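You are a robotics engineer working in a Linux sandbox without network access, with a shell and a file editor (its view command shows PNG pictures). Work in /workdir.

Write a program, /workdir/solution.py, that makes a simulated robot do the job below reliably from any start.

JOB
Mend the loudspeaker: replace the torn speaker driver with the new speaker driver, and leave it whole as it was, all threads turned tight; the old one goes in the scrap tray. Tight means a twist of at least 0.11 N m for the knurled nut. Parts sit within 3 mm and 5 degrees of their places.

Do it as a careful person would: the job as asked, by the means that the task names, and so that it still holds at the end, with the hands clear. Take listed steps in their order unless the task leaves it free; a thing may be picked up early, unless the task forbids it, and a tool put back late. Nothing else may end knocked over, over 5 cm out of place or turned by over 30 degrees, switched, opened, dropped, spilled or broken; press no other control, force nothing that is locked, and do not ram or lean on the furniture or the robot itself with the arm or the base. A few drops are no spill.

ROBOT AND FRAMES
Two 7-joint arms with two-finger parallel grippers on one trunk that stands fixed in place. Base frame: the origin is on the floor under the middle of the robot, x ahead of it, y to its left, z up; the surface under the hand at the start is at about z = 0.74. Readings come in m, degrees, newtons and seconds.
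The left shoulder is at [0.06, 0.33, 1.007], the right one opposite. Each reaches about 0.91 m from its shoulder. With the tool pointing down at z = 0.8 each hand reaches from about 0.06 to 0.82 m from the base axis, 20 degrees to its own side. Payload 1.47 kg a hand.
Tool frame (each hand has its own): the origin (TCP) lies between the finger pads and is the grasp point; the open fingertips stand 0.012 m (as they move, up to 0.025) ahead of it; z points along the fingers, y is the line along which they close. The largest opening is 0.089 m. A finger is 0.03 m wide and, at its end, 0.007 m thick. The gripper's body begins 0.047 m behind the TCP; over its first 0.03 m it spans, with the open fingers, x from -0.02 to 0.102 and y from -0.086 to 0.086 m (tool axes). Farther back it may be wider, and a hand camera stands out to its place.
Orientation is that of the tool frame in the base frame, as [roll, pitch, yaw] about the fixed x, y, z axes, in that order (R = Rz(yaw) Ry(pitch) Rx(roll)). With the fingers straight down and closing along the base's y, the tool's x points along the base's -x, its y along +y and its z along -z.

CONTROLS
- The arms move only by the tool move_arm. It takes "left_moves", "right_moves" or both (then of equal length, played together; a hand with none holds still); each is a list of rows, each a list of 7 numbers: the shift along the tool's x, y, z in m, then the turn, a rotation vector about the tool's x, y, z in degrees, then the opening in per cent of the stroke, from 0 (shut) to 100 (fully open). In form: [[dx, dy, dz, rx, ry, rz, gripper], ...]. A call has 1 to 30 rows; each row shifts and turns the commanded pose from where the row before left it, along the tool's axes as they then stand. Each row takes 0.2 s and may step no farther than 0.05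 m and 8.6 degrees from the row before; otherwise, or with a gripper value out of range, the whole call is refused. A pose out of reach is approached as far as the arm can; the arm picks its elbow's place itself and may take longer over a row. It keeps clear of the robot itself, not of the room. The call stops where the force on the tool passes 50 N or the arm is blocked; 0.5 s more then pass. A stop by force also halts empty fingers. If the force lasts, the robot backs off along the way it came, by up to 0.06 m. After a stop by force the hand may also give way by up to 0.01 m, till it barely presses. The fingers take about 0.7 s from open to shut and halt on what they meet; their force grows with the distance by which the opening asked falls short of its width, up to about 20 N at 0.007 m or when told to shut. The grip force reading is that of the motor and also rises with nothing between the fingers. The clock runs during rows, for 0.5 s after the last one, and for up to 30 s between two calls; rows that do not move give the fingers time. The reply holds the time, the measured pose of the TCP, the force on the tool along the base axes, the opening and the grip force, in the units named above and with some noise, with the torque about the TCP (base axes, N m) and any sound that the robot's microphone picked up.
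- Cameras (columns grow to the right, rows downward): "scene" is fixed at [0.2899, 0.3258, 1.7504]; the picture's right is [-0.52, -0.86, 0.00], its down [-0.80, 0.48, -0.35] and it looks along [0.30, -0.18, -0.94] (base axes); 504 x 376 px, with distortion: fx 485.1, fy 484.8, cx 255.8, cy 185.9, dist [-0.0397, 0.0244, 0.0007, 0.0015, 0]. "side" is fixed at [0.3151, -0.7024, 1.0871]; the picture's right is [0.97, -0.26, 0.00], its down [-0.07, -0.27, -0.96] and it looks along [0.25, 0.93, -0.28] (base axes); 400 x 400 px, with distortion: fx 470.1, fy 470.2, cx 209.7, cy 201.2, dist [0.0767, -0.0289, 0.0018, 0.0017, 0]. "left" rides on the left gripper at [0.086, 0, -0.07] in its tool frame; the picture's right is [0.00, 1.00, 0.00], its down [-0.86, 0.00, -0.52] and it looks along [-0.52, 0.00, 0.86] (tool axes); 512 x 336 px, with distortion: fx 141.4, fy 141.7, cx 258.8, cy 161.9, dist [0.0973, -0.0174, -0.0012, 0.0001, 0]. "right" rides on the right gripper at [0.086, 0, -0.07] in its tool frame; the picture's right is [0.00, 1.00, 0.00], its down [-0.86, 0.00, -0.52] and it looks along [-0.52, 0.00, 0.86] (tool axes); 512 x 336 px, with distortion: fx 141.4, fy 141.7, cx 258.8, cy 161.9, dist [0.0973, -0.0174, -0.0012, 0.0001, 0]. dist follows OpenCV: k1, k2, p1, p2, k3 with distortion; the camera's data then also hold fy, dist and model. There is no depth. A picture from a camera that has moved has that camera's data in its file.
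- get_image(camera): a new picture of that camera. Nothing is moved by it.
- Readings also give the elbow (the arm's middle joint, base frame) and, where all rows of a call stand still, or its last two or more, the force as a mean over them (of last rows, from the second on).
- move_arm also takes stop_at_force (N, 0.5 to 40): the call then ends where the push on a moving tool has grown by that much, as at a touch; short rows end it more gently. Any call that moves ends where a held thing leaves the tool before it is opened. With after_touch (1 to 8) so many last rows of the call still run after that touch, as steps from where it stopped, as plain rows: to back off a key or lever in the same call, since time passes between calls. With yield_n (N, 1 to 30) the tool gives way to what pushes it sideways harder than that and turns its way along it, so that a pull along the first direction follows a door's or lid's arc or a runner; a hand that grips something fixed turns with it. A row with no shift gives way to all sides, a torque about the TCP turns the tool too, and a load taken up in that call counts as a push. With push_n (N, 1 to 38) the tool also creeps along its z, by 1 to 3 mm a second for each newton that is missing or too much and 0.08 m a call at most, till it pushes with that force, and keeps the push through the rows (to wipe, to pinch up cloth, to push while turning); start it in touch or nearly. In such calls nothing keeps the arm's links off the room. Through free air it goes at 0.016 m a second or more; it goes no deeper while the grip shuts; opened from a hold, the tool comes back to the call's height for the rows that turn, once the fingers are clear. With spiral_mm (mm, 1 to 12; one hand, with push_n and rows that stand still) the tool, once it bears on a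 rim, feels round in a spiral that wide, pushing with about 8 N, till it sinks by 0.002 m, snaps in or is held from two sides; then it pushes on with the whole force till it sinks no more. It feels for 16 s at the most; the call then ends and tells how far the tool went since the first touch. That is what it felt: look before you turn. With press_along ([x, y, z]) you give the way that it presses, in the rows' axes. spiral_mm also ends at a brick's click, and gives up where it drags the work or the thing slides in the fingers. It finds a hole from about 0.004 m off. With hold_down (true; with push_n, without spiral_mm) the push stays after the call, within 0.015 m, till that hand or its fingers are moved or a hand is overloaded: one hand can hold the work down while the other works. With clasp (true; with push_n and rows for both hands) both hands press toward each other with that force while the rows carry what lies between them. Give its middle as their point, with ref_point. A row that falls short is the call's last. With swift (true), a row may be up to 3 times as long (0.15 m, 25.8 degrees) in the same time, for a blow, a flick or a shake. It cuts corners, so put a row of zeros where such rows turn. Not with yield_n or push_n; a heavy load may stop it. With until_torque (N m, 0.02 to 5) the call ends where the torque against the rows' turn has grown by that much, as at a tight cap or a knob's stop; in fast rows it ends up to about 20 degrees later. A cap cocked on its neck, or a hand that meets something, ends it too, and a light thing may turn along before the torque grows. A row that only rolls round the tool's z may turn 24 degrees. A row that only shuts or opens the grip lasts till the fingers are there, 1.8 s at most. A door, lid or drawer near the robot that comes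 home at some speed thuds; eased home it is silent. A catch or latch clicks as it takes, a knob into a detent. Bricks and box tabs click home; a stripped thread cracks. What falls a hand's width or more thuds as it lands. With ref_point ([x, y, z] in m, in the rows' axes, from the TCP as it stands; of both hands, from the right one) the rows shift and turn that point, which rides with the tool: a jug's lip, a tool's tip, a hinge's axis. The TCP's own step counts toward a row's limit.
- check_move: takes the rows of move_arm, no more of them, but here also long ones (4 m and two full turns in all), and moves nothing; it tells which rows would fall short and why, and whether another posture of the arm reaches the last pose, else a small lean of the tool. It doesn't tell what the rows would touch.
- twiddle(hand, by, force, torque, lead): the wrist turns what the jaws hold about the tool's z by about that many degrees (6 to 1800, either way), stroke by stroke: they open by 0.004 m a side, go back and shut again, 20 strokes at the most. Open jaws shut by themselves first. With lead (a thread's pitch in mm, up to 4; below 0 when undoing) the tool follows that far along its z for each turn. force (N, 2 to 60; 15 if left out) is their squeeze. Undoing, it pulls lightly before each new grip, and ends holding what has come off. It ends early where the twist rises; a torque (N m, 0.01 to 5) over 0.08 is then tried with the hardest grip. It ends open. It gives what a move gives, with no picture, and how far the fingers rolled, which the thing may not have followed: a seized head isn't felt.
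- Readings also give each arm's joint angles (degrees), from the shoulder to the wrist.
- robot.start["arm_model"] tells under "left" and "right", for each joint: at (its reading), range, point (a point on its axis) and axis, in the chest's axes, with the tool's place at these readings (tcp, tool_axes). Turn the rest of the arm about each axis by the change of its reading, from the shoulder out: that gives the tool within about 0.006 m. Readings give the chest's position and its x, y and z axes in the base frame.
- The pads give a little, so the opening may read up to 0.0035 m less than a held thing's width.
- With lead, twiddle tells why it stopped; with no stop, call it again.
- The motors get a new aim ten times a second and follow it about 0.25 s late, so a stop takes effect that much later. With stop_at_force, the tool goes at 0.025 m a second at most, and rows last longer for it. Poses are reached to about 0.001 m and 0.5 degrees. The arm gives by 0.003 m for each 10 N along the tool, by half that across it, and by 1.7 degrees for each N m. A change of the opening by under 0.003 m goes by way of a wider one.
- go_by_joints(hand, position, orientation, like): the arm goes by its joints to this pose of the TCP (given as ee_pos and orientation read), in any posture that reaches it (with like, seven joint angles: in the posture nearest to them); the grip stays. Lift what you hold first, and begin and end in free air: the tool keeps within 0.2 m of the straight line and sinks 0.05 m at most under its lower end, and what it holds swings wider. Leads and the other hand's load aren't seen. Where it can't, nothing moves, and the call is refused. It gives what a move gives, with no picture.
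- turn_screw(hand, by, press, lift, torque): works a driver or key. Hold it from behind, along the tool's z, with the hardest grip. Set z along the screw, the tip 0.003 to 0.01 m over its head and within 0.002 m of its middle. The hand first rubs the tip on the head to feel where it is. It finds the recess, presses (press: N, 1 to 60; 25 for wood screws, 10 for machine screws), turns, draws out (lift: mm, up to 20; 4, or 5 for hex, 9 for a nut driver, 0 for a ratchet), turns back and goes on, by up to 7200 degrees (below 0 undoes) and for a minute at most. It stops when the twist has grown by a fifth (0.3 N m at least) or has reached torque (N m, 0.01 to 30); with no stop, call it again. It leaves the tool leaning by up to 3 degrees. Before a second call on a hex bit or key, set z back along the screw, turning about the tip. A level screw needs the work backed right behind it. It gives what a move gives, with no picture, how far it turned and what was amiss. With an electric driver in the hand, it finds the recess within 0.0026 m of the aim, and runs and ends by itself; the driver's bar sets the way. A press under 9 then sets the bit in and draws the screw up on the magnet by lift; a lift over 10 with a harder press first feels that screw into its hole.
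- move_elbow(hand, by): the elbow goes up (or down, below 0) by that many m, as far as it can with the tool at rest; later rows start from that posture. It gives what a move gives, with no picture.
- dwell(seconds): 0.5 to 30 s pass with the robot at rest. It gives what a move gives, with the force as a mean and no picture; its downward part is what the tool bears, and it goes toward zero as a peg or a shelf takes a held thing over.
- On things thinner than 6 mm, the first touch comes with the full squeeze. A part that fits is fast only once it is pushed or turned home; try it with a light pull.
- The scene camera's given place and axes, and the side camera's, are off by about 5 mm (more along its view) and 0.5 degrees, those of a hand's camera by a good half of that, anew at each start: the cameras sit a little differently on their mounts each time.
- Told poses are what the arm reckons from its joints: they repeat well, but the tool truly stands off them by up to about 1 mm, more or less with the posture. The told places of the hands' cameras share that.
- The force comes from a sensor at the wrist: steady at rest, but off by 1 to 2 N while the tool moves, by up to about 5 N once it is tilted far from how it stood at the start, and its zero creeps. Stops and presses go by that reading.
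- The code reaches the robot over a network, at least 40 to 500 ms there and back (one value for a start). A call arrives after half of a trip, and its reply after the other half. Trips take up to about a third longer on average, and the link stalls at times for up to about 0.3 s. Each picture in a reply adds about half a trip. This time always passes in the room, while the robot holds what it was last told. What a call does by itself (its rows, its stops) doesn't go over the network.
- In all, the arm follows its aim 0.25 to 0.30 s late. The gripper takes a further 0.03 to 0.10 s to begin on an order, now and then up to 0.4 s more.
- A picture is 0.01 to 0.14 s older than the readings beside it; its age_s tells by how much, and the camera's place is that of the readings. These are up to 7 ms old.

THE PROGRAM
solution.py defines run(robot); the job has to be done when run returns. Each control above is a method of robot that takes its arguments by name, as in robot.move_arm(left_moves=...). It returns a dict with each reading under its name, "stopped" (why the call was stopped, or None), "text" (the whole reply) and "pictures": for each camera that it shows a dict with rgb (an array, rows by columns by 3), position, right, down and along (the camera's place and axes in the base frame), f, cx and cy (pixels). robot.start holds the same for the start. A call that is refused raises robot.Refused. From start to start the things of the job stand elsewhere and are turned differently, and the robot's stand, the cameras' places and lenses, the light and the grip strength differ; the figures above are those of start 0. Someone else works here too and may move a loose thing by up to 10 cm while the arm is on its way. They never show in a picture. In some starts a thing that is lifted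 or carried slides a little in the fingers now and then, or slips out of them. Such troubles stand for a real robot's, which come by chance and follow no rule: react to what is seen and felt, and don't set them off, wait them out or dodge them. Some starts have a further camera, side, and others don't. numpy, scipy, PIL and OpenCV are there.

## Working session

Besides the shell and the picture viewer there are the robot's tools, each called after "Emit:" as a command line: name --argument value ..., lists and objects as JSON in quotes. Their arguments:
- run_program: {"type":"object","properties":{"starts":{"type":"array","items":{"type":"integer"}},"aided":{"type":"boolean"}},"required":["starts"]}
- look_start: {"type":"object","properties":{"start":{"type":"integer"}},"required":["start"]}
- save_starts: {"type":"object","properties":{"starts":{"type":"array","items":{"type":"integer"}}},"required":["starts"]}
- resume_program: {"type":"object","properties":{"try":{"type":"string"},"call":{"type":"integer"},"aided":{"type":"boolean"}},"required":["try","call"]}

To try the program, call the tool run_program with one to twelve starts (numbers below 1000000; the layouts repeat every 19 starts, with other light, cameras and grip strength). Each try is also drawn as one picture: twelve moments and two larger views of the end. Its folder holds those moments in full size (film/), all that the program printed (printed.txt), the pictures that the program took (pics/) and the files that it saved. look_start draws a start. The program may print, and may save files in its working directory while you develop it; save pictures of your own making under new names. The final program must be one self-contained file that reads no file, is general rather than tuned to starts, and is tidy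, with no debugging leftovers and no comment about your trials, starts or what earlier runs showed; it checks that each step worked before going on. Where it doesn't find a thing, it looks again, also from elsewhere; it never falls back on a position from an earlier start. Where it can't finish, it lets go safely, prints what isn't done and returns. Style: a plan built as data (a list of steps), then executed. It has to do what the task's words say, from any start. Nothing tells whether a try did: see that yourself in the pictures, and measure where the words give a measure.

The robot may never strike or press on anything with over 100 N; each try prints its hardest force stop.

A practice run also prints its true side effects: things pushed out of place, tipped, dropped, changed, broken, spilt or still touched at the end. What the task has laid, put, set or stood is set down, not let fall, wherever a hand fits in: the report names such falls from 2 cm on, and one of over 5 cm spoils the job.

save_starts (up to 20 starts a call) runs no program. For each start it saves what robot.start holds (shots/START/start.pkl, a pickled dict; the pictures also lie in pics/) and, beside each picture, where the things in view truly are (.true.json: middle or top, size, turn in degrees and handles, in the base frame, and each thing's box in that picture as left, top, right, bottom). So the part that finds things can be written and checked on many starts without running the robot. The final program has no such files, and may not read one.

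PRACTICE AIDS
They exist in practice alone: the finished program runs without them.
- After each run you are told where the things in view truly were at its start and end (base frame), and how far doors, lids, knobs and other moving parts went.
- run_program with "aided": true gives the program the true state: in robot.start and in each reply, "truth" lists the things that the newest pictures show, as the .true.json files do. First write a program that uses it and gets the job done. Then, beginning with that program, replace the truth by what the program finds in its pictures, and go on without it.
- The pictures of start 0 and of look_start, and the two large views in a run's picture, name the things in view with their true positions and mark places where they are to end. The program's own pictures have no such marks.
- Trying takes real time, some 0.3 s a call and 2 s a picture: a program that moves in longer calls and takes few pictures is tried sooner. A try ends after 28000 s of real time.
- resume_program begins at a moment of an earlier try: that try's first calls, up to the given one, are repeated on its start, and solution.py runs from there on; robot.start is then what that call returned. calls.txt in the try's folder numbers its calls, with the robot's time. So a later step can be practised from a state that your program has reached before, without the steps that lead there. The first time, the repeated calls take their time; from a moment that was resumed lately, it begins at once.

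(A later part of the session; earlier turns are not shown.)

```bash
cd /workdir; head -c 29000 parts/4_job.py
```

```text
# ------------------------------------------------------------------------------------- the job

SURVEY_STATIONS = [
    {"right": [(0.45, -0.20, 90)], "left": [(0.45, 0.05, -90), (0.45, 0.38, -90)]},
    {"right": [(0.52, -0.30, -90)], "left": [(0.52, 0.20, 90), (0.52, 0.52, 90)]}]
HAND_FOOTPRINT = box(-0.04, 0.105, 0.09, 0.02)[0]
NUT_SPOTS = np.sign(STUDS) * (0.033, 0.040)
NUT_OPENING = 0.022
NUT_GRIP = BAFFLE + 0.039
NUT_FREE = NUT_GRIP + 0.012
SWING = 288.0
SEEN, PLAINLY_SEEN = 0.33, 0.55
WIDE, VERY_WIDE = (9, 6, 4, 2.5, 2), (24, 16, 10, 6, 4, 2.5, 2)
SNUG, TIGHT = 0.06, 0.125
IN_HAND = (0.004, 0.001, 0.005, 0.005, 0.03, 0.03)
ON_SEAT = (0.003, 0.003, 0.005, 0.01, 0.03, 0.03)
TRAY_FLOOR = TABLE + 0.004


class Job:
    def __init__(self, robot):
        self.robot = robot
        self.arms = [Arm(robot, "left"), Arm(robot, "right")]
        self.surveys, self.views = 0, []
        self.places = {}
        self.rests_at = {CABINET.name: BAFFLE, GRILLE.name: BAFFLE, TORN_DRIVER.name: BAFFLE,
                         NEW_DRIVER.name: TABLE + MAGNET + 0.002, SCRAP_TRAY.name: TABLE}
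        self.cabinet_look = CLOSED_CABINET
        self.carried, self.in_trouble = None, False
        self.nuts = ["on its stud"] * len(STUDS)

    # ---- looking

    @property
    def cabinet(self):
        return self.places[CABINET.name]

    def on_cabinet(self, point, height):
        return from_place(self.cabinet, (*point, height - BAFFLE))

    def survey(self):
        """Picture the whole table from both hands and from the scene camera; each time from elsewhere."""
        stations = SURVEY_STATIONS[self.surveys % len(SURVEY_STATIONS)]
        self.surveys, self.views = self.surveys + 1, []
        for arm in self.arms[::-1]:
            arm.rest()
        for arm in self.arms[::-1]:
            for x, y, yaw in stations[arm.side]:
                arm.travel((x, y, 1.06), yaw)
                self.views.append(arm.look())
            arm.rest()
        self.views.append(View(self.robot.get_image(camera="scene")["pictures"]["scene"]))

    def best_match(self, views, thing, near=None):
        """The best place for a thing in any of the pictures, or None."""
        height, best = self.rests_at[thing.name], (0.0, None)
        for view in views:
            place, score = search(view, thing, height, near)
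            fit = refine([view], thing, place, LEVEL)
            if score > 0.3 and fit.share > SEEN and score * fit.share > best[0]:
                best = (score * fit.share, np.array([*fit.place[:2], height, fit.place[3]]))
        return best[1]

    def remember(self, thing, place):
        """Note a place. A thing whose ends look alike is taken to have turned as little as possible."""
        before = self.places.get(thing.name)
        if thing.name != CABINET.name and before is not None and abs(wrap(place[3] - before[3])) > 90:
            place = place + (0, 0, 0, 180)
        self.places[thing.name] = place
        return place

    def find(self, thing, afresh=False):
        """Find a thing in the survey pictures, taking new ones if it is not there."""
        for attempt in range(3):
            if afresh or attempt:
                self.survey()
            place = self.best_match(self.views, thing)
            if place is not None:
                return self.remember(thing, place)
        raise Setback(f"the {thing.name} is not to be seen")

    def work_with(self, arm):
        self.other_arm(arm).rest()
        if arm.aim[2] > 1.02:
            arm.travel((0.42, 0.25 * arm.sign, 1.0), 0.0)
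        return arm

    def glance(self, arm, thing):
        """Look for a thing near its last place from where the hand is. Returns how far it is from there."""
        before = self.places[thing.name]
        place = self.best_match([arm.look()], thing, before)
        if place is None:
            return np.inf
        place = self.remember(thing, place)
        return max(np.linalg.norm(place[:2] - before[:2]), 0.001 * abs(wrap(place[3] - before[3])))

    def spot(self, arm, thing):
        """Go over a thing, wherever it has got to, and measure its place from there."""
        for _ in range(5):
            place = self.places[thing.name]
            yaw = arm.easy_yaw(place, place[3] + 90)
            self.work_with(arm).hover(place[:3] - about_z(yaw) @ (0.04, 0, 0), max(0.92, place[2] + 0.15), yaw)
            moved = self.glance(arm, thing)
            if moved < 0.02:
                return self.places[thing.name]
            if moved == np.inf:
                self.find(thing, afresh=True)
        raise Setback(f"the {thing.name} is not where it was seen")

    def sight_cabinet(self, view):
        """Bring the cabinet's place up to date from a close picture. Returns whether it is still there."""
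        fit = refine([view], self.cabinet_look, self.cabinet, spans=(5, 3, 2, 2))
        if fit.share > PLAINLY_SEEN:
            self.remember(CABINET, fit.place)
        return fit.share > PLAINLY_SEEN

    def over_cabinet(self, point=(0, 0), yaw=None, height=0.885):
        """Go over a point of the cabinet, in line with it unless a yaw is given, and look."""
        arm = self.work_with(self.arm)
        target = self.on_cabinet(point, height)
        arm.hover(target, height, arm.easy_yaw(target, self.cabinet[3]) if yaw is None else yaw)
        view = arm.look()
        if not self.sight_cabinet(view):
            raise Setback("the cabinet is not where it was")
        return view

    def calibrate(self, height):
        """Find how the camera sits on the working hand, by looking at the cabinet from all round."""
        arm, views = self.arm, []
        for twist, along in ((-135, 0.0), (-45, 0.05), (45, -0.05), (135, 0.0)):
            point = self.on_cabinet((along, 0), height)
            arm.hover(point, height, arm.bearing(point) + twist)
            views.append(arm.look())
        fit = refine(views, self.cabinet_look, self.cabinet, spans=(8, 6, 4, 2.5, 2, 2), calibrate=True)
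        if fit.share < SEEN:
            arm.mount[:] = 0.0
            raise Setback("the pictures of the cabinet do not agree")
        self.remember(CABINET, fit.place)

    def free_spot(self, thing, arms, near):
        """A pose (x, y, z, yaw of the tool) at which the arms can set a thing down on the bare mat."""
        step, margin = 0.005, 30
        points = grid((0.58, 0.12), 0.55, 0.75, step) + (0, 0, TABLE)
        body = np.append(self.on_cabinet((0.032, 0), BAFFLE), self.cabinet[3])
        footprints = [(body, CABINET.size)] + [
            (self.places[other.name], other.size) for other in (GRILLE, NEW_DRIVER, TORN_DRIVER, SCRAP_TRAY)
            if other is not thing and other.name in self.places]
        room = mat_clearance(self.views, points, step, footprints)
        off_cabinet = outside(body, CABINET.size, points)
        inner = points[margin:-margin, margin:-margin]
        length, width = np.divide(thing.size, 2)
        outline = np.vstack([box(-length, length, width, 0.015)[0], line(-length, length),
                             box(-0.016, 0.016, width + 0.02, 0.015)[0]])

        def least(field, shape, yaw):
            cells = margin + np.round(shape @ about_z(yaw)[:2, :2].T / step).astype(int)
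            return np.min([field[i:i + inner.shape[0], j:j + inner.shape[1]] for i, j in cells], axis=0)

        usable = np.ones(inner.shape[:2], bool)
        for arm in arms:
            distance = np.linalg.norm(inner[..., :2] - arm.shoulder[:2], axis=-1)
            usable &= (distance > 0.27) & (distance < REACH - 0.01)
        way = np.linalg.norm(inner[..., :2] - near[:2], axis=-1)
        best = (0.0, None)
        for yaw in range(-130, 131, 10):
            clearance = np.minimum(least(room, outline, yaw), least(off_cabinet, HAND_FOOTPRINT, yaw))
            bearing = np.degrees(np.arctan2(*(inner[..., :2] - arms[0].shoulder[:2]).T[::-1])).T
            fits = usable & (clearance > 0.008) & (np.abs(yaw - bearing) < 140)
            merit = np.where(fits, 0.1 + np.minimum(clearance, 0.04) - 0.04 * way, 0.0)
            i, j = np.unravel_index(merit.argmax(), merit.shape)
            best = max(best, (merit[i, j], np.append(inner[i, j], yaw)), key=lambda entry: entry[0])
        if best[1] is None:
            raise Setback(f"there is no room on the mat for the {thing.name}")
        return best[1]

    # ---- taking and setting down the grille and the drivers

    def check_hold(self, arm, thing):
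        if not 0.035 < arm.read("grip_width") < thing.size[1] + 0.003:
            raise Setback(f"the {thing.name} is not in the fingers")

    def take(self, arm, thing, yaw=None):
        """Grip a thing across its middle and raise it a little. Returns its place in the tool's level frame."""
        width = thing.size[1]
        arm.fingers(width + 0.024)
        for _ in range(4):
            place = self.spot(arm, thing)
            tool_yaw = self.grip_yaw(arm, place, yaw)
            arm.hover(place, place[2] + 0.075, tool_yaw)
            fit = refine([arm.look()], thing, place, LEVEL, WIDE)
            shift = into_place(place, fit.place[:3]) * (1, 1, 0)
            if fit.share > SEEN and np.linalg.norm(shift) < 0.012:
                place = self.remember(thing, np.append(from_place(place, shift * (0.5, 1, 1)), fit.place[3]))
                break
        else:
            raise Setback(f"the {thing.name} does not stay put")
        tool_yaw += wrap(2 * (place[3] - tool_yaw)) / 2
        tips = place[2] + (-0.006 if thing.foot else 0.005)
        if place[2] >= BAFFLE:
            tips = max(tips, BAFFLE + 0.0005)
        grip = tips + fingertips(width)
        held = np.array([0, 0, place[2] - grip, wrap(place[3] - tool_yaw)])
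        arm.glide([*place[:2], grip + 0.035], tool_yaw)
        if arm.lower(grip, 4.0, 0.005):
            raise Setback(f"the fingers struck something beside the {thing.name}")
        self.carried = (thing, held)
        arm.fingers(0.0)
        self.check_hold(arm, thing)
        arm.rise(grip + 0.015, step=0.005)
        self.check_hold(arm, thing)
        return held

    def grip_yaw(self, arm, place, wanted):
        """Of the two ways round to grip a thing, the one that suits the wrist and clears the cabinet."""
        body = np.append(self.on_cabinet((0.032, 0), BAFFLE), self.cabinet[3])

        def merit(yaw):
            hand = from_place(np.append(place[:3], yaw), np.pad(HAND_FOOTPRINT, ((0, 0), (0, 1))))
            twist = abs(wrap(yaw - arm.bearing(place)))
            clear = place[2] > BAFFLE - 0.01 or outside(body, CABINET.size, hand).min() > 0.005
            return twist < 160, clear, wanted is not None and abs(wrap(yaw - wanted)) < 90, -twist

        return wrap(max((place[3], place[3] + 180), key=merit))

    def carry(self, arm, thing, point, yaw):
        arm.rise(CLEAR_HEIGHT)
        self.check_hold(arm, thing)
        arm.hover(point, CLEAR_HEIGHT, yaw)
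        self.check_hold(arm, thing)

    def set_down(self, arm, thing, held, point, yaw, surface):
        """Carry a held thing to a point and lower it till it stands on the surface there."""
        self.carry(arm, thing, point, yaw)
        grip = surface + thing.foot - held[2]
        arm.glide([*point[:2], grip + 0.035], yaw)
        self.check_hold(arm, thing)
        touched = arm.lower(grip - 0.006, 2.5, 0.004)
        self.check_hold(arm, thing)
        if not touched or arm.aim[2] > grip + 0.016:
            raise Setback(f"the {thing.name} does not come to rest where it should")
        self.let_go(arm, thing, np.array([*point[:2], surface + thing.foot, yaw + held[3]]))

    def let_go(self, arm, thing, place):
        arm.fingers(thing.size[1] + 0.016)
        self.carried = None
        self.places[thing.name], self.rests_at[thing.name] = place, place[2]
        arm.rise(arm.aim[2] + 0.05)

    def other_arm(self, arm):
        return self.arms[1 - self.arms.index(arm)]

    def hand_over(self, thing, arm):
        """Have the other arm put a thing on the mat where this one can reach it."""
        other = self.other_arm(arm)
        spot = self.free_spot(thing, [other, arm], self.places[thing.name])
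        self.set_down(other, thing, self.take(other, thing), spot, spot[3], TABLE)

    # ---- nuts

    def crosswise(self, point):
        """The yaw at which the fingers close along the cabinet and the wrist has most room to screw down."""
        bearing = self.arm.bearing(self.on_cabinet(point, BAFFLE))
        return bearing + SWING / 2 - (bearing + SWING / 2 - self.cabinet[3] - 90) % 180

    def straddle_nut(self, stud, twist):
        """Put the open fingers round a nut on its stud, with the wrist at this twist."""
        arm = self.arm
        arm.fingers(NUT_OPENING)
        self.over_cabinet(stud, arm.bearing(self.on_cabinet(stud, BAFFLE)) + twist)
        arm.glide(self.on_cabinet(stud, NUT_GRIP + 0.016))
        if arm.lower(NUT_GRIP):
            raise Setback("the fingers struck something beside the nut")

    def release_nut(self):
        self.arm.fingers(NUT_OPENING)
        self.arm.rise(0.88)

    def check_nut_held(self):
        if not 0.009 < self.arm.read("grip_width") < 0.016:
            raise Setback("the nut is not in the fingers")

    def regrip_nut(self, twist):
        """Open, wind the wrist to this twist and shut on the nut."""
        arm, rows = self.arm, []
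        if abs(twist - arm.wrist()) > 5:
            arm.opening = NUT_OPENING
            rows = [arm.row()] + arm.rows_turning(twist - arm.wrist())
        arm.opening = 0.0
        if arm.play(rows + [arm.row()]):
            raise Setback("the wrist was stopped as it turned back")
        self.check_nut_held()

    def turn_nut(self, angle, regrip=True, per_row=24.0, **options):
        """One stroke, as far as asked or as the wrist goes. Returns whether a rising torque ended it."""
        arm = self.arm
        if regrip:
            self.regrip_nut(-np.sign(angle) * SWING / 2)
        angle = np.clip(arm.wrist() + angle, -SWING / 2, SWING / 2) - arm.wrist()
        stopped = arm.play(arm.rows_turning(angle, per_row), **options)
        if stopped and "torque" not in stopped:
            raise Setback("the wrist was stopped as it turned the nut")
        return bool(stopped)

    def nut_is_caught(self):
        """Pull lightly at the held nut. If its thread holds, go back; if not, stay 2.5 mm higher."""
        arm = self.arm
        start, before = arm.aim, arm.load()
        arm.move(start + (0, 0, 0.0025))
        caught = before - arm.load() > 2.0
        if caught:
            arm.move(start)
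        return caught

    def park_nut(self, index):
        """Stand the held nut on the baffle, beside the driver."""
        arm = self.arm
        arm.rise(NUT_FREE, step=0.003)
        self.check_nut_held()
        arm.glide(self.on_cabinet(NUT_SPOTS[index], NUT_FREE), self.crosswise(NUT_SPOTS[index]), step=0.01)
        self.check_nut_held()
        touched = arm.lower(BAFFLE + 0.026, 1.5, 0.002)
        self.check_nut_held()
        if not touched:
            raise Setback("the nut did not come to stand on the baffle")
        self.nuts[index] = "parked"
        self.release_nut()

    # ---- after a setback

    def empty_hands(self):
        """Put down whatever is held, open the fingers and draw the hands up."""
        for arm in self.arms:
            width = arm.read("grip_width") if arm.opening == 0 else 0.0
            if self.carried and width > 0.035:
                thing, held = self.carried
                spot = self.free_spot(thing, [arm], arm.aim)
                self.set_down(arm, thing, held, spot, spot[3], TABLE)
            elif "in the hand" in self.nuts and arm is self.arm:
                index = self.nuts.index("in the hand")
                if width < 0.009:
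                    self.nuts[index] = "lost"
                elif self.nut_is_caught():
                    self.nuts[index] = "on its stud"
                else:
                    self.park_nut(index)
            if arm.opening == 0:
                arm.fingers(min(STROKE, width + 0.012))
            arm.rise(CLEAR_HEIGHT)

    def recover(self):
        self.empty_hands()
        if CABINET.name in self.places:
            self.arm.aim_is_sure = False
            self.spot(self.arm, CABINET)
        self.in_trouble = False

    def give_up(self):
        """Leave everything at rest and the hands clear."""
        troubles = (Setback, self.robot.Refused)
        with suppress(*troubles):
            self.empty_hands()
        for arm in self.arms:
            with suppress(*troubles):
                if arm.opening == 0:
                    arm.lower(TABLE + fingertips(0.0))
                    arm.fingers(min(STROKE, arm.read("grip_width") + 0.012))
                arm.rest()

    # ---- the steps of the plan

    def get_bearings(self):
        self.survey()
        for thing in (CABINET, NEW_DRIVER, SCRAP_TRAY):
            self.find(thing)
        self.arm = arm = min(self.arms, key=lambda arm: max(
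            arm.distance(self.on_cabinet(stud, BAFFLE)) for stud in STUDS))
        self.spot(arm, CABINET)
        arm.fingers(0.0)
        top = BAFFLE + GRILLE_HEIGHT + fingertips(0.0)
        arm.glide(self.on_cabinet((0, 0), top + 0.012))
        if not arm.lower(top - 0.010, 2.0, 0.002):
            raise Setback("the fingers did not find the top of the grille")
        arm.datum[2] += arm.aim[2] - top
        arm.aim[2] = top
        arm.rise(CLEAR_HEIGHT)
        arm.fingers(STROKE)
        self.calibrate(0.93)

    def remove_grille(self):
        self.places.setdefault(GRILLE.name, self.cabinet)
        if self.rests_at[GRILLE.name] == TABLE:
            return
        self.cabinet_look = CABINET
        spot = self.free_spot(GRILLE, [self.arm], self.cabinet)
        self.set_down(self.arm, GRILLE, self.take(self.arm, GRILLE), spot, spot[3], TABLE)

    def study_cabinet(self):
        self.cabinet_look = OPEN_CABINET
        self.arm.fingers(STROKE)
        self.over_cabinet()
        self.calibrate(0.89)

    def remove_nut(self, index):
        if self.nuts[index] == "parked":
            return
        self.straddle_nut(STUDS[index], -SWING / 2)
        self.nuts[index] = "in the hand"
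        for stroke in range(24):
            self.turn_nut(SWING)
            if stroke >= 6 and not self.nut_is_caught() and not self.nut_is_caught():
                return self.park_nut(index)
        raise Setback("the nut does not come off")

    def scrap_torn_driver(self):
        torn = self.places.setdefault(TORN_DRIVER.name, self.cabinet)
        arm = self.arm
        if arm.distance(self.places[SCRAP_TRAY.name]) > REACH:
            arm = self.other_arm(arm)
            if torn[2] >= BAFFLE or arm.distance(torn) > REACH:
                self.hand_over(TORN_DRIVER, arm)
        tray = self.spot(arm, SCRAP_TRAY)
        self.set_down(arm, TORN_DRIVER, self.take(arm, TORN_DRIVER), tray, arm.easy_yaw(tray, tray[3]), TRAY_FLOOR)
        tray = self.spot(arm, SCRAP_TRAY)
        if self.glance(arm, TORN_DRIVER) == np.inf:
            self.spot(arm, TORN_DRIVER)
        if outside(tray, SCRAP_TRAY.size, corners_of(TORN_DRIVER, self.places[TORN_DRIVER.name])).max() > 0:
            raise Setback("the torn driver is not in the scrap tray")

    def sight_held(self, thing, held):
        """Measure how a thing sits in the fingers. Returns that, and the picture with the thing left out."""
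        view, tool = self.arm.look(), self.arm.place()
        guess = np.append(from_place(tool, held[:3]), tool[3] + held[3])
        fit = refine([view], thing, guess, play=IN_HAND, spans=VERY_WIDE)
        if fit.share < SEEN:
            raise Setback(f"the {thing.name} does not sit in the fingers as it should")
        view.hide(corners_of(thing, fit.place))
        return np.append(into_place(tool, fit.place[:3]), wrap(fit.place[3] - tool[3])), view

    def bring_over_seat(self, held, height):
        """Line a held thing up with its seat on the cabinet, its origin at this height."""
        arm = self.arm
        yaw = arm.yaw + wrap(2 * (self.cabinet[3] - held[3] - arm.yaw)) / 2
        arm.glide(self.on_cabinet((0, 0), height) - about_z(yaw) @ held[:3], yaw)

    def carry_to_cabinet(self, thing, held):
        """Carry a thing to beside the cabinet, from where both can be seen, look, and go on over the seat."""
        arm = self.arm
        yaw = arm.easy_yaw(self.cabinet, self.cabinet[3])
        for beside in sorted((self.on_cabinet((0, y), BAFFLE) for y in (-0.11, 0.11)), key=arm.distance):
            self.carry(arm, thing, beside, yaw)
            held, view = self.sight_held(thing, held)
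            if self.sight_cabinet(view):
                self.carry(arm, thing, self.cabinet, yaw)
                return held
        raise Setback("the cabinet is not where it was")

    def check_seated(self, thing):
        """Look whether a thing that has been let go lies flat in its place on the cabinet."""
        arm = self.arm
        arm.hover(self.cabinet, 0.89, arm.yaw)
        view = arm.look()
        self.sight_cabinet(view)
        fit = refine([view], thing, self.cabinet, play=ON_SEAT, spans=VERY_WIDE)
        if fit.share < SEEN or np.linalg.norm(fit.place[:3] - self.cabinet[:3]) > 0.003 or fit.tilt > 2:
            raise Setback(f"the {thing.name} does not lie flat in its place")

    def fit_new_driver(self):
        arm = self.arm
        held = self.take(arm, NEW_DRIVER)
        held = self.carry_to_cabinet(NEW_DRIVER, held)
        self.bring_over_seat(held, BAFFLE + MAGNET + 0.012)
        for attempt in range(6):
            for height in (STUD_HEIGHT + 0.008, STUD_HEIGHT + 0.004):
                held, view = self.sight_held(NEW_DRIVER, held)
                if not self.sight_cabinet(view):
                    raise Setback("the cabinet is not where it was")
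                self.bring_over_seat(held, BAFFLE + height)
            on_studs = BAFFLE + STUD_HEIGHT - held[2]
            arm.lower(BAFFLE + 0.018, 2.5, 0.002)
            self.check_hold(arm, NEW_DRIVER)
            if arm.aim[2] > on_studs - 0.003:
                arm.play([arm.row()] * 3, push_n=4, spiral_mm=2)
            if arm.aim[2] < on_studs - 0.003:
                break
            arm.rise(on_studs + 0.006)
        else:
            raise Setback("the new driver does not go over the studs")
        self.let_go(arm, NEW_DRIVER, self.cabinet)
        self.check_seated(NEW_DRIVER)

    def fit_nut(self, index):
        if self.nuts[index] == "on its stud":
            return
        arm, stud = self.arm, STUDS[index]
        arm.fingers(NUT_OPENING + 0.004)
        view = self.over_cabinet(NUT_SPOTS[index], self.crosswise(NUT_SPOTS[index]))
        spot, contrast = find_bore(view, self.on_cabinet(NUT_SPOTS[index], BAFFLE + NUT_HEIGHT), 0.007)
        if contrast < 0.3:
            raise Setback("the nut is not where it was put")
        grip = BAFFLE + 0.032
        arm.glide([*spot[:2], grip + 0.018])
        if arm.lower(grip):
            grip = arm.aim[2] + 0.001
            if grip > NUT_GRIP + 0.0005:
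                raise Setback("the fingers struck something beside the nut")
            arm.rise(grip)
        self.nuts[index] = "in the hand"
        arm.fingers(0.0)
        self.check_nut_held()
        on_tip = grip + STUD_HEIGHT
        arm.rise(on_tip + 0.008, step=0.005)
        for attempt in range(4):
            arm.glide(self.on_cabinet(stud, on_tip + 0.008), self.crosswise(stud), step=0.01)
            self.check_nut_held()
            arm.lower(on_tip - 0.007, 2.0, 0.002)
            if arm.aim[2] > on_tip - 0.003:
                arm.play([arm.row()] * 3, push_n=3, spiral_mm=2 + attempt / 2)
            self.check_nut_held()
            arm.move(arm.aim - (0, 0, 0.001), pointing_down(arm.yaw))
            self.turn_nut(-SWING, regrip=False)
            if self.nut_is_caught():
                break
            arm.rise(on_tip + 0.008, step=0.003)
            self.sight_cabinet(arm.look())
        else:
            raise Setback("the nut does not take the thread")
        self.nuts[index] = "on its stud"
        self.release_nut()

    def run_nut_down(self, index):
        self.straddle_nut(STUDS[index], SWING / 2)
        if not any(self.turn_nut(-SWING, until_torque=SNUG) for _ in range(14)):
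            raise Setback("the nut does not come down on the driver")
        self.release_nut()

    def tighten_nut(self, index):
        """Turn till the fingers slip over the knurl, then measure that the nut stands a tight twist."""
        arm = self.arm
        self.straddle_nut(STUDS[index], SWING / 2)
        zero = arm.twist()
        for attempt in range(8):
            for _ in range(1 if attempt else 4):
                self.turn_nut(-SWING)
            self.regrip_nut(SWING / 2)
            missing = max(0.03, TIGHT - (arm.twist() - zero))
            if self.turn_nut(-100, regrip=False, per_row=6, until_torque=missing):
                return self.release_nut()
        raise Setback("the nut does not come tight")

    def press_grille_home(self, seated):
        """Press the held grille down, feeling for its seat if need be. Returns whether it snapped in."""
        arm = self.arm
        arm.lower(seated - 0.004, 5.0, 0.002)
        if not arm.heard("snap") and arm.aim[2] > seated + 0.001:
            arm.play([arm.row()] * 3, push_n=6, spiral_mm=3)
        if not arm.heard("snap"):
            arm.lower(seated - 0.006, 9.0, 0.002)
        return arm.heard("snap")

    def fit_grille(self):
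        arm = self.arm
        turn = arm.easy_yaw(self.cabinet, self.cabinet[3]) - self.cabinet[3]
        held = self.take(arm, GRILLE, self.places[GRILLE.name][3] + turn)
        self.cabinet_look = OPEN_CABINET
        for attempt in range(4):
            held, _ = self.sight_held(GRILLE, self.carry_to_cabinet(GRILLE, held))
            self.bring_over_seat(held, BAFFLE + 0.028)
            seated = BAFFLE - held[2]
            arm.lower(seated + 0.007, 3.0, 0.003)
            self.check_hold(arm, GRILLE)
            if arm.aim[2] < seated + 0.009:
                if self.press_grille_home(seated) or (attempt > 1 and arm.aim[2] < seated + 0.001):
                    break
        else:
            raise Setback("the grille does not snap into its place")
        self.let_go(arm, GRILLE, self.cabinet)
        self.cabinet_look = CABINET
        self.check_seated(GRILLE)

    def stand_clear(self):
        for arm in self.arms:
            arm.rest()
```

```bash
cd /workdir; tail -c +29001 parts/4_job.py; cat parts/5_plan.py parts/8_dev.py; cat build.sh exp.sh lg.sh
```

```text
# ------------------------------------------------------------------------------------ the plan

# After a step that is not vital has failed, the rest is still worth doing.
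Step = namedtuple("Step", "what action arguments vital", defaults=[(), True])
TRIES = 4

PLAN = [
    Step("find the loudspeaker, the new driver and the scrap tray", Job.get_bearings),
    Step("take the grille off", Job.remove_grille),
    Step("measure the open cabinet", Job.study_cabinet),
    *[Step(f"take nut {index + 1} off", Job.remove_nut, (index,)) for index in range(4)],
    Step("put the torn driver in the scrap tray", Job.scrap_torn_driver),
    Step("put the new driver in", Job.fit_new_driver),
    *[step for index in range(4) for step in (
        Step(f"put nut {index + 1} on", Job.fit_nut, (index,)),
        Step(f"screw nut {index + 1} down", Job.run_nut_down, (index,)))],
    *[Step(f"turn nut {index + 1} tight", Job.tighten_nut, (index,), vital=False) for index in range(4)],
    Step("put the grille back", Job.fit_grille),
    Step("take the hands away", Job.stand_clear),
]


def carry_out(job, step):
    """Try a step a few times. Returns whether it worked."""
    for _ in range(TRIES):
        try:
            if job.in_trouble:
                job.recover()
            step.action(job, *step.arguments)
            return True
        except (Setback, job.robot.Refused) as trouble:
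            print(f"Setback while trying to {step.what}: {trouble}.")
            job.in_trouble = True
    return False


def run(robot):
    job, undone = Job(robot), []
    for number, step in enumerate(PLAN):
        if carry_out(job, step):
            continue
        undone += PLAN[number:] if step.vital else [step]
        if step.vital:
            job.give_up()
            break
    print("Not done: " + "; ".join(step.what for step in undone) if undone else "The loudspeaker is mended.")

# ======== development only
import pickle, sys, os, traceback
np.set_printoptions(precision=4, suppress=True, linewidth=200)
exec(open('/workdir/devcfg.py').read())
_n=[0]; TRUTH={}; LOG=open('log.txt','w'); CALLS=[0]
def log(*a): print(*a,file=LOG,flush=True)
def note_truth(rep):
    names={}
    for t in rep.get('truth') or []: names.setdefault(t['name'],[]).append(t)
    TRUTH.update(names); return names
def brief(names): return ' '.join(f"{k.split()[0] if 'driver' in k else k.split()[-1]}:{[(t['centre'],t['yaw'],t['tilt']) for t in v]}".replace(', ',',') for k,v in names.items() if any(w in k for w in('nut','driver','grille','cabinet')))
class Spy:
    def __init__(s,r):
        s.r=r; s.start=r.start; s.Refused=r.Refused
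        dummy={k:[0,0,1.] for k in('position','right','down','along')}
        if RESUME: s.start=dict(r.start,pictures={'left':dummy,'right':dummy})
    def __getattr__(s,name):
        def call(**kw):
            rep=getattr(s.r,name)(**kw); CALLS[0]+=1; names=note_truth(rep)
            f=sys._getframe(1); st=[]
            while f and len(st)<9:
                if f.f_code.co_name not in('play','run','move','dev_look','wrapped'): st.append(f.f_code.co_name)
                if f.f_code.co_name=='run': break
                f=f.f_back
            st='<'.join(st[:3])
            if name=='get_image':
                _n[0]+=1; s.last=rep; log(CALLS[0],'PIC',_n[0],kw['camera'],st,brief(names))
                if kw['camera']=='scene': pickle.dump(dict(pic=rep['pictures']['scene'],pose=None,width=None,side='scene',truth=dict(TRUTH),mount=None),open(f'v{_n[0]:03d}_scene.pkl','wb'))
            else:
                h=kw.get('hand') or ('left' if 'left_moves' in kw else 'right')
                extra=[l for l in rep['text'].split('\n') if not l.startswith(('left_','right_','chest','time','left joints','right joints','stopped in'))]
                log(CALLS[0],rep['time'],h[0],st,{k:v for k,v in kw.items() if k in('stop_at_force','until_torque','push_n')} or '',rep[h+'_ee_pos'],rep[h+'_orientation'],'F',rep.get(h+'_mean force') or rep[h+'_contact_force'],'T',rep[h+'_ft_torque'][2],'w',rep[h+'_grip_width'],rep[h+'_grip_force'],(rep['stopped'] or '')[10:120].replace('(left hand): ','').replace('the force on the tool changed by as much as was asked','TOUCH').split(';')[0],extra or '')
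            return rep
        return call
_look=Arm.look
def dev_look(self):
    v=_look(self); picture=dict(self.robot.last['pictures'][self.side],told=dict((k,self.robot.last['pictures'][self.side][k]) for k in('position','right','down','along')),position=v.position,right=v.axes[0],down=v.axes[1],along=v.axes[2])
    pickle.dump(dict(pic=picture,pose=self.pose(),width=self.read('grip_width'),side=self.side,truth=dict(TRUTH),mount=self.mount.copy(),places=dict(JOB[0].places)),open(f'v{_n[0]:03d}_{self.side}.pkl','wb'))
    return v
Arm.look=dev_look; JOB=[None]
def spy_on(name,fmt):
    inner=globals()[name]
    def wrapped(*a,**k):
        r=inner(*a,**k); log('    ',name,fmt(a,k,r)); return r
    globals()[name]=wrapped
spy_on('refine',lambda a,k,r:f"{a[1].name} {r.place} tilt {r.tilt:.1f} share {r.share:.2f}"+(f" mount {a[0][0].mount}" if k.get('calibrate') else ''))
spy_on('search',lambda a,k,r:f"{a[1].name} {r[0]} {r[1]:.2f}")
spy_on('find_bore',lambda a,k,r:f"{r[0]} {r[1]:.2f} off {1000*(r[0]-a[1])[:2]}")
def state(job):
    return dict(job={k:v for k,v in job.__dict__.items() if k not in('robot','arms','arm','views','cabinet_look')},look=[CABINET,OPEN_CABINET,CLOSED_CABINET].index(job.cabinet_look) if False else [job.cabinet_look is t for t in(CLOSED_CABINET,OPEN_CABINET,CABINET)].index(True),views=[v.__dict__ for v in job.views],arm=job.arms.index(job.arm),arms=[{k:v for k,v in a.__dict__.items() if k!='robot'} for a in job.arms])
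_run=run; _Job=Job; _init=Job.__init__
def dev_init(job,robot):
    _init(job,robot); JOB[0]=job
    if RESUME:
        S=pickle.load(open(f'/workdir/runs/{RESUME[0]}/state{RESUME[1]:02d}.pkl','rb')); job.__dict__.update(S['job']); job.arm=job.arms[S['arm']]; job.cabinet_look=(CLOSED_CABINET,OPEN_CABINET,CABINET)[S['look']]
        for a,d in zip(job.arms,S['arms']): a.__dict__.update(d)
        job.views=[]
        for d in S['views']: v=View.__new__(View); v.__dict__.update(d); job.views.append(v)
        CALLS[0]=S['calls']
Job.__init__=dev_init
def dev_pics(job):
    if DEBUGPICS: job.arm.look(); job.robot.get_image(camera='scene')
def dev_step(k,step):
    def action(job,*a):
        if not os.path.exists(f'state{k:02d}.pkl'):
            S=state(job); S['calls']=CALLS[0]
            S['views']=[{**d,'maps':{n:m.astype(np.float32) for n,m in d['maps'].items() if n in('light','neutral') or k<1}} for d in S['views']] if SMALL else S['views']
            pickle.dump(S,open(f'state{k:02d}.pkl','wb'))
        log('=====',k,step.what,'after call',CALLS[0])
        try: return step.action(job,*a)
        except Exception as e:
            log('!!!!!',repr(e)); dev_pics(job); log(traceback.format_exc(limit=-3) if not isinstance(e,Setback) else ''); raise
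    return step._replace(action=action)
PLAN[:]=[dev_step(k,s) for k,s in enumerate(PLAN)][(RESUME[1] if RESUME else 0):STOP]
def run(robot):
    note_truth(robot.start)
    try: _run(Spy(robot))
    except Exception as e: log(traceback.format_exc()); print('CRASH',repr(e)[:200])
#!/bin/bash
cd /workdir
if [ "$1" = final ]; then cat parts/[1-5]_*.py > solution.py; else cat parts/[1-5]_*.py parts/8_dev.py > solution.py; echo "RESUME=${1:-None}; STOP=${2:-None}; SMALL=True; DEBUGPICS=True" > devcfg.py; fi
python3 -m pyflakes solution.py 2>/dev/null | grep -v "RESUME\|STOP\|SMALL"; python3 -m py_compile solution.py
#!/bin/bash
# exp.sh "('run',step)" file.py
./build.sh "$1"; cat $2 >> solution.py
cat >> solution.py <<'F'

def run(robot):
    note_truth(robot.start); experiment(Job(Spy(robot)))
F
#!/bin/bash
# lg.sh run from to [grep -v pattern]
sed -n "${2:-1},${3:-9999}p" runs/$1/log.txt | sed -E -e 's/<(action|fit_new_driver|fit_nut|tighten_nut|remove_nut|fit_grille)//g' -e "s/\{'stop_at_force': ([0-9.]+)\}/sf\1/" -e "s/\{'until_torque': ([0-9.]+)\}/ut\1/" -e 's/(PIC [0-9]+ [a-z]+ [^ ]+) .*/\1/' -e 's/  +/ /g' -e 's/\[-?1(79|80)\.[0-9], -?0\.[0-4], /[/' -e 's/, /,/g' | grep -v "${4:-zzzz}" | cut -c1-190
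```

```bash
cd /workdir; for s in 19 20 21 22 23 25 28 32; do echo == $s; grep -c . runs/029_start$s/log.txt; grep '!!!!!' runs/029_start$s/log.txt; grep -n snap runs/029_start$s/log.txt | cut -c1-250; done; ls runs/029_start19 | head -30
```

```text
== 19
798
787:684 1290.9 l press_grille_home<fit_grille<action {'push_n': 6} [0.6048, 0.1796, 0.8425] [179.9, -0.2, 56.3] F [-1.56, 1.61, 4.86] T -0.3 w 0.0587 27.1  row 3 it sank and bears again, or is held from two sides ['the left tool went since the first 
== 20
824
814:706 1405.7 l press_grille_home<fit_grille<action {'push_n': 6} [0.7174, 0.2039, 0.8417] [179.8, 0.1, -94.6] F [-1.95, 1.49, 4.49] T -0.06 w 0.0592 27.9  row 3 it sank and bears again, or is held from two sides ['the left tool went since the first
== 21
775
765:665 1180.3 l lower<press_grille_home<fit_grille {'stop_at_force': 5.0} [0.533, 0.0931, 0.8413] [179.8, 0.1, -102.5] F [0.8, -0.2, -1.2] T 0.02 w 0.0588 25.1  row 6 TOUCH ['heard: snap']
== 22
803
792:689 1183.1 l lower<press_grille_home<fit_grille {'stop_at_force': 9.0} [0.6362, 0.1816, 0.842] [-180.0, -0.2, 48.2] F [0.7, -0.7, -0.8] T 0.01 w 0.0588 28.1  row 4 TOUCH ['heard: snap']
== 23
811
== 25
820
810:706 1505.5 l press_grille_home<fit_grille<action {'push_n': 6} [0.6793, 0.1597, 0.8415] [179.9, 0.1, 48.7] F [-2.51, 1.49, 4.0] T 0.01 w 0.0592 26.8  row 3 it sank and bears again, or is held from two sides ['the left tool went since the first to
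== 28
814
804:695 1337.7 l lower<press_grille_home<fit_grille {'stop_at_force': 5.0} [0.549, 0.11, 0.8427] [-179.9, 0.1, -109.5] F [0.3, -0.8, 0.7] T 0.0 w 0.0592 27.9  row 6 TOUCH ['heard: snap']
== 32
815
805:702 1383.2 l press_grille_home<fit_grille<action {'push_n': 6} [0.6203, 0.1451, 0.8418] [-179.9, 0.0, 70.5] F [-1.73, 0.62, 4.22] T -0.03 w 0.0587 27.5  row 3 it sank and bears again, or is held from two sides ['the left tool went since the first
calls.txt
film
film.png
log.txt
pics
printed.txt
solution.py
state00.pkl
state01.pkl
state02.pkl
state03.pkl
state04.pkl
state05.pkl
state06.pkl
state07.pkl
state08.pkl
state09.pkl
state10.pkl
state11.pkl
state12.pkl
state13.pkl
state14.pkl
state15.pkl
state16.pkl
state17.pkl
state18.pkl
state19.pkl
state20.pkl
state21.pkl
state22.pkl
```

```bash
cd /workdir; n=$(grep -n '===== 21' runs/029_start19/log.txt | head -1| cut -d: -f1); ./lg.sh 029_start19 $n 9999 | tail -50
```

```text
===== 21 put the grille back after call 657
658 1256.0 l fingers<take [0.653,0.2212,0.8809] [105.7] F [0.57,0.75,0.65] T 0.01 w 0.0832 0.0 
659 1257.1 l rise<hover<spot [0.653,0.2214,0.9106] [105.7] F [0.5,0.7,1.1] T 0.0 w 0.0832 0.1 
660 1258.6 l glide<hover<spot [0.6534,0.2218,0.9113] [19.0] F [0.5,0.5,0.7] T 0.0 w 0.0832 0.1 
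661 1260.9 l glide<hover<spot [0.4118,0.271,0.9204] [20.2] F [1.0,0.7,0.4] T 0.01 w 0.0832 0.0 
662 1262.2 l travel<hover<spot [0.4122,0.2709,0.9209] [20.2] F [0.9,0.5,0.3] T 0.01 w 0.0832 0.1 
663 1263.3 l look<glance<spot [0.4122,0.271,0.9209] [20.2] F [0.61,0.83,0.66] T 0.0 w 0.0832 0.0 
664 PIC 46 left look<glance<spot
 search grille [ 0.459 0.291 0.74 -70. ] 0.77
 refine grille [ 0.4593 0.2879 0.7388 -70.1809] tilt 0.0 share 0.54
665 1265.5 l glide<hover<take [0.4123,0.2715,0.9206] [106.7] F [0.7,0.6,0.7] T 0.0 w 0.0832 0.0 
666 1266.8 l glide<hover<take [0.4589,0.2873,0.8156] [109.6] F [0.3,0.5,1.0] T 0.0 w 0.0832 0.1 
667 1267.8 l look<take [0.4586,0.2873,0.8156] [109.6] F [0.39,0.82,0.61] T 0.01 w 0.0832 0.1 
668 PIC 47 left look<take
 refine grille [ 0.4504 0.2845 0.7396 -69.8738] tilt 0.0 share 0.80
669 1269.1 l glide<take [0.4507,0.2842,0.8023] [110.1] F [0.3,0.7,0.8] T 0.0 w 0.0832 0.0 
670 1271.5 l lower<take sf4.0 [0.4505,0.2845,0.7667] [110.1] F [0.4,0.8,0.6] T 0.0 w 0.0832 0.1 
671 1273.4 l fingers<take [0.4502,0.2846,0.7667] [110.1] F [0.4,0.76,0.99] T 0.01 w 0.0592 28.1 
672 1275.0 l rise<take [0.45,0.2845,0.7819] [110.1] F [0.7,0.8,0.1] T 0.0 w 0.0592 27.2 
673 1276.7 l rise<carry<carry_to_cabinet [0.4507,0.2847,0.9107] [110.1] F [0.6,0.8,-0.1] T 0.01 w 0.0587 27.7 
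674 1278.2 l glide<hover<carry [0.4507,0.2846,0.9103] [61.0] F [0.3,1.1,-0.5] T 0.0 w 0.0587 27.7 
675 1279.4 l glide<hover<carry [0.5131,0.2403,0.9108] [56.1] F [0.5,0.5,0.4] T 0.01 w 0.0587 27.8 
676 1280.4 l look<sight_held<carry_to_cabinet [0.5131,0.2403,0.9106] [56.1] F [0.45,0.76,0.23] T 0.01 w 0.0587 28.0 
677 PIC 48 left look<sight_held<carry_to_cabinet
 refine grille [ 0.5133 0.2399 0.8837 -123.8997] tilt 0.5 share 0.85
 refine cabinet [ 0.6054 0.1796 0.815 -123.7694] tilt 0.0 share 0.98
678 1282.2 l glide<hover<carry [0.6055,0.1798,0.9099] [56.2] F [0.5,0.7,0.1] T 0.01 w 0.0587 28.2 
679 1283.2 l look<sight_held [0.6052,0.1801,0.9103] [56.2] F [0.6,0.77,0.23] T 0.01 w 0.0587 28.1 
680 PIC 49 left look<sight_held
 refine grille [ 0.6053 0.1797 0.8834 -123.835 ] tilt 0.4 share 0.87
681 1284.8 l glide<bring_over_seat [0.6052,0.1797,0.8697] [56.2] F [0.6,0.8,0.2] T 0.0 w 0.0587 27.1 
682 1287.1 l lower sf3.0 [0.6054,0.1792,0.8494] [56.2] F [0.7,0.6,0.5] T 0.01 w 0.0587 27.5 
683 1289.1 l lower<press_grille_home sf5.0 [0.6051,0.1796,0.8436] [56.2] F [1.1,0.9,0.3] T 0.04 w 0.0587 27.3 row 6 TOUCH 
684 1290.9 l press_grille_home {'push_n': 6} [0.6048,0.1796,0.8425] [56.3] F [-1.56,1.61,4.86] T -0.3 w 0.0587 27.1 row 3 it sank and bears again,or is held from two sides ['the left tool we
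685 1292.1 l fingers<let_go [0.6048,0.1796,0.8424] [56.3] F [0.72,0.61,0.97] T 0.01 w 0.0752 0.1 ['heard: pop']
686 1293.3 l rise<let_go [0.6045,0.1804,0.8916] [56.3] F [0.9,0.7,0.4] T 0.0 w 0.0752 0.1 
687 1294.3 l glide<hover<check_seated [0.6055,0.1803,0.8902] [56.3] F [0.6,0.7,0.8] T 0.01 w 0.0752 0.1 
688 1295.7 l travel<hover<check_seated [0.6059,0.1801,0.8908] [56.3] F [0.9,0.3,0.7] T 0.02 w 0.0752 0.0 
689 1296.7 l look<check_seated [0.6058,0.1798,0.8907] [56.3] F [0.57,0.67,0.76] T 0.02 w 0.0752 0.1 
690 PIC 50 left look<check_seated
 refine cabinet [ 0.6045 0.18 0.815 -123.8069] tilt 0.0 share 0.81
 refine grille [ 0.6049 0.1795 0.8156 -123.7775] tilt 0.2 share 0.70
===== 22 take the hands away after call 690
691 1298.8 l rise<rest<stand_clear [0.6051,0.1796,1.0305] [56.3] F [1.0,0.6,0.5] T 0.01 w 0.0752 0.1 
692 1302.1 l travel<rest<stand_clear [0.2497,0.5502,1.08] [-0.1] F [0.4,1.4,0.6] T -0.01 w 0.0752 0.2 
```

```bash
cd /workdir; for s in 19 20 25 32; do grep -A1 'snap' runs/029_start$s/log.txt | cut -c100-900; echo; done; n=$(grep -n '===== 21' runs/029_start23/log.txt | head -1| cut -d: -f1); ./lg.sh 029_start23 $n 9999 | tail -62; for s in 19 20 21 22 23 25 28 32; do grep -n "heard" runs/029_start$s/log.txt | sed -E 's/^([0-9]+:[0-9]+ [0-9.]+ . [^ ]+).*(heard[^]]*).*/\1 \2/' | tr '\n' ';'; echo; done
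```

```text
2, 56.3] F [-1.56, 1.61, 4.86] T -0.3 w 0.0587 27.1  row 3 it sank and bears again, or is held from two sides ['the left tool went since the first touch: [-0.0003, -0.0001, -0.0004]', 'heard: snap']
 0.97] T 0.01 w 0.0752 0.1  ['heard: pop']

, -94.6] F [-1.95, 1.49, 4.49] T -0.06 w 0.0592 27.9  row 3 it sank and bears again, or is held from two sides ['the left tool went since the first touch: [-0.0006, -0.0002, -0.003]', 'heard: snap']
, -0.35] T -0.01 w 0.0753 0.1  

, 48.7] F [-2.51, 1.49, 4.0] T 0.01 w 0.0592 26.8  row 3 it sank and bears again, or is held from two sides ['the left tool went since the first touch: [-0.0005, 0.0, -0.0007]', 'heard: snap']
0.95] T -0.01 w 0.0751 0.1  

0, 70.5] F [-1.73, 0.62, 4.22] T -0.03 w 0.0587 27.5  row 3 it sank and bears again, or is held from two sides ['the left tool went since the first touch: [-0.0007, 0.0, -0.0024]', 'heard: snap']
4, -0.32] T -0.04 w 0.0752 0.0  ['heard: pop']

648 1180.6 l rise<carry<carry_to_cabinet [0.3938,-0.1005,0.9092] [-90.1] F [0.4,0.3,-0.9] T -0.01 w 0.0592 27.8 
649 1182.5 l glide<hover<carry [0.3943,-0.1007,0.9097] [31.9] F [0.6,0.1,-1.2] T -0.02 w 0.0592 28.0 
650 1185.0 l glide<hover<carry [0.3707,0.2396,0.9092] [67.9] F [0.4,0.1,-1.1] T -0.01 w 0.0592 27.3 
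651 1185.9 l glide<hover<carry [0.3738,0.2393,0.9101] [68.4] F [0.6,0.3,-1.2] T -0.01 w 0.0592 28.0 
652 1186.8 l glide<hover<carry [0.3724,0.2396,0.9098] [68.4] F [0.5,0.4,-0.9] T -0.01 w 0.0592 27.9 
653 1188.2 l travel<hover<carry [0.3724,0.2396,0.9095] [68.4] F [0.6,0.2,-1.0] T -0.01 w 0.0592 27.9 
654 1189.1 l look<sight_held<carry_to_cabinet [0.3725,0.2396,0.9099] [68.4] F [0.63,0.26,-1.02] T -0.01 w 0.0592 27.3 
655 PIC 49 left look<sight_held<carry_to_cabinet
 refine grille [ 0.3737 0.2394 0.882 -111.2064] tilt 1.8 share 0.75
 refine cabinet [ 0.4753 0.1979 0.815 -111.6913] tilt 0.0 share 0.98
656 1190.7 l glide<hover<carry [0.4756,0.1975,0.9098] [67.9] F [0.9,0.3,-1.0] T -0.01 w 0.0592 27.8 
657 1191.6 l look<sight_held [0.4751,0.1978,0.9098] [67.9] F [0.48,0.23,-1.12] T -0.01 w 0.0592 27.7 
658 PIC 50 left look<sight_held
 refine grille [ 0.4761 0.1975 0.8819 -111.6786] tilt 1.6 share 0.72
659 1192.7 l glide<bring_over_seat [0.474,0.1985,0.8711] [67.9] F [0.3,0.5,-1.7] T 0.01 w 0.0592 27.7 
660 1195.0 l lower sf3.0 [0.4739,0.1983,0.8496] [67.9] F [0.3,0.5,-1.3] T -0.01 w 0.0588 28.3 
661 1197.0 l lower<press_grille_home sf5.0 [0.4746,0.1988,0.8432] [-179.9,-0.5,68.2] F [0.8,0.6,-0.2] T -0.01 w 0.0592 28.2 row 6 TOUCH 
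662 1198.6 l lower<press_grille_home sf9.0 [0.4744,0.1988,0.8428] [179.7,-0.6,68.2] F [1.2,0.7,0.2] T 0.0 w 0.0592 27.3 row 4 TOUCH 
663 1199.7 l rise<carry<carry_to_cabinet [0.4735,0.1984,0.909] [68.1] F [0.6,0.4,-1.4] T -0.01 w 0.0592 27.8 
664 1200.6 l rise<hover<carry [0.4739,0.1982,0.9091] [68.1] F [0.68,0.24,-1.16] T -0.01 w 0.0588 27.4 
665 1201.9 l glide<hover<carry [0.3724,0.2381,0.909] [68.2] F [0.6,0.4,-1.1] T -0.02 w 0.0588 27.7 
666 1202.8 l look<sight_held<carry_to_cabinet [0.3728,0.2382,0.9092] [68.2] F [0.58,0.34,-1.16] T -0.02 w 0.0588 28.3 
667 PIC 51 left look<sight_held<carry_to_cabinet
 refine grille [ 0.3739 0.238 0.8813 -111.4156] tilt 1.6 share 0.74
 refine cabinet [ 0.475 0.1982 0.815 -111.676 ] tilt 0.0 share 0.97
668 1204.4 l glide<hover<carry [0.4751,0.198,0.9091] [68.1] F [0.7,0.3,-1.5] T -0.02 w 0.0588 27.8 
669 1205.3 l look<sight_held [0.4745,0.198,0.9093] [68.1] F [0.61,0.5,-1.15] T -0.01 w 0.0588 27.3 
670 PIC 52 left look<sight_held
 refine grille [ 0.4755 0.1976 0.8814 -111.4843] tilt 1.6 share 0.74
671 1206.4 l glide<bring_over_seat [0.4736,0.1989,0.8708] [68.1] F [0.8,0.5,-1.2] T -0.01 w 0.0588 27.4 
672 1208.8 l lower sf3.0 [0.4734,0.1989,0.8497] [68.1] F [0.4,0.3,-1.2] T -0.01 w 0.0588 28.1 
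673 1210.8 l lower<press_grille_home sf5.0 [0.474,0.1992,0.8435] [68.3] F [0.9,0.5,0.2] T 0.0 w 0.0588 27.6 row 6 TOUCH 
674 1212.4 l lower<press_grille_home sf9.0 [0.4746,0.1989,0.8428] [68.2] F [1.3,0.5,0.0] T 0.02 w 0.0588 28.1 row 4 TOUCH 
675 1213.7 l rise<carry<carry_to_cabinet [0.4736,0.1986,0.9097] [68.0] F [0.7,0.2,-1.1] T -0.01 w 0.0588 27.9 
676 1214.6 l rise<hover<carry [0.4734,0.1986,0.9095] [68.0] F [0.62,0.3,-1.17] T -0.01 w 0.0588 28.1 
677 1216.7 l glide<hover<carry [0.3737,0.239,0.91] [68.4] F [0.6,0.4,-1.0] T -0.01 w 0.0588 28.1 
678 1217.6 l look<sight_held<carry_to_cabinet [0.3735,0.239,0.9098] [68.4] F [0.44,0.39,-1.18] T -0.01 w 0.0588 27.4 
679 PIC 53 left look<sight_held<carry_to_cabinet
 refine grille [ 0.3746 0.2388 0.8819 -111.2128] tilt 1.6 share 0.72
 refine cabinet [ 0.475 0.1981 0.815 -111.7276] tilt 0.0 share 0.98
680 1220.0 l glide<hover<carry [0.4749,0.1989,0.91] [68.4] F [0.6,0.4,-1.3] T -0.02 w 0.0588 27.6 
681 1220.9 l look<sight_held [0.4748,0.1989,0.9098] [68.4] F [0.6,0.23,-1.16] T -0.01 w 0.0588 27.8 
682 PIC 54 left look<sight_held
 refine grille [ 0.4758 0.1986 0.8819 -111.1964] tilt 1.6 share 0.74
683 1222.2 l glide<bring_over_seat [0.4724,0.1986,0.8705] [67.9] F [0.5,0.3,-1.0] T -0.01 w 0.0588 28.1 
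684 1223.1 l glide<bring_over_seat [0.4748,0.199,0.8721] [67.9] F [0.3,0.4,-1.2] T -0.01 w 0.0588 27.7 
685 1226.2 l lower sf3.0 [0.4752,0.1987,0.8491] [67.9] F [0.6,0.3,-1.2] T -0.01 w 0.0588 27.6 
686 1227.8 l lower<press_grille_home sf5.0 [0.475,0.1993,0.8448] [68.1] F [0.4,0.4,-1.0] T -0.01 w 0.0588 27.5 row 5 TOUCH 
687 1245.1 l press_grille_home {'push_n': 6} [0.4743,0.2009,0.8416] [66.2] F [-0.17,0.95,4.55] T 0.17 w 0.0592 27.6 ['the left tool went since the first touch: [-0.0012,0.0021,-0.0031]']
688 1246.6 l lower<press_grille_home sf9.0 [0.4744,0.201,0.8413] [66.2] F [1.5,0.0,-0.2] T 0.23 w 0.0592 27.6 row 3 TOUCH 
689 1247.7 l fingers<let_go [0.4738,0.2008,0.8409] [65.4] F [0.83,0.32,-0.53] T -0.01 w 0.0752 0.0 
690 1248.8 l rise<let_go [0.4738,0.2011,0.8912] [65.4] F [0.5,0.2,-0.6] T -0.02 w 0.0752 0.0 
691 1249.7 l glide<hover<check_seated [0.4749,0.1987,0.8893] [65.4] F [0.5,0.0,-0.7] T -0.01 w 0.0752 0.1 
692 1250.6 l glide<hover<check_seated [0.4746,0.1981,0.8889] [66.2] F [0.5,0.3,-0.4] T -0.01 w 0.0752 0.1 
693 1251.6 l travel<hover<check_seated [0.4756,0.1981,0.8901] [66.2] F [0.4,0.5,-0.4] T -0.01 w 0.0752 0.1 
694 1252.5 l look<check_seated [0.4754,0.198,0.8901] [66.1] F [0.39,0.31,-0.39] T -0.01 w 0.0752 0.1 
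695 PIC 55 left look<check_seated
 refine cabinet [ 0.4738 0.1995 0.815 -113.2279] tilt 0.0 share 0.83
 refine grille [ 0.4741 0.1994 0.817 -113.4984] tilt 0.5 share 0.88
===== 22 take the hands away after call 695
696 1254.3 l rise<rest<stand_clear [0.4747,0.1979,1.0297] [66.2] F [0.4,0.2,-0.8] T -0.02 w 0.0752 0.1 
697 1257.8 l travel<rest<stand_clear [0.2497,0.5497,1.0798] [0.1] F [0.5,0.3,-0.3] T -0.02 w 0.0752 0.1 
87:55 82.9 l rise<take<remove_grille heard: pop';787:684 1290.9 l press_grille_home<fit_grille<action heard: snap';788:685 1292.1 l fingers<let_go<fit_grille heard: pop';
89:57 91.8 l rise<take<remove_grille heard: pop';814:706 1405.7 l press_grille_home<fit_grille<action heard: snap';
87:55 73.1 l rise<take<remove_grille heard: pop';765:665 1180.3 l lower<press_grille_home<fit_grille heard: snap';
92:60 80.8 l rise<take<remove_grille heard: pop';792:689 1183.1 l lower<press_grille_home<fit_grille heard: snap';793:690 1184.2 l fingers<let_go<fit_grille heard: pop';
86:54 72.3 l rise<take<remove_grille heard: pop';
89:57 97.6 l rise<take<remove_grille heard: pop';810:706 1505.5 l press_grille_home<fit_grille<action heard: snap';
89:57 85.4 l rise<take<remove_grille heard: pop';804:695 1337.7 l lower<press_grille_home<fit_grille heard: snap';
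88:56 86.4 l rise<take<remove_grille heard: pop';805:702 1383.2 l press_grille_home<fit_grille<action heard: snap';806:703 1385.3 l fingers<let_go<fit_grille heard: pop';
```

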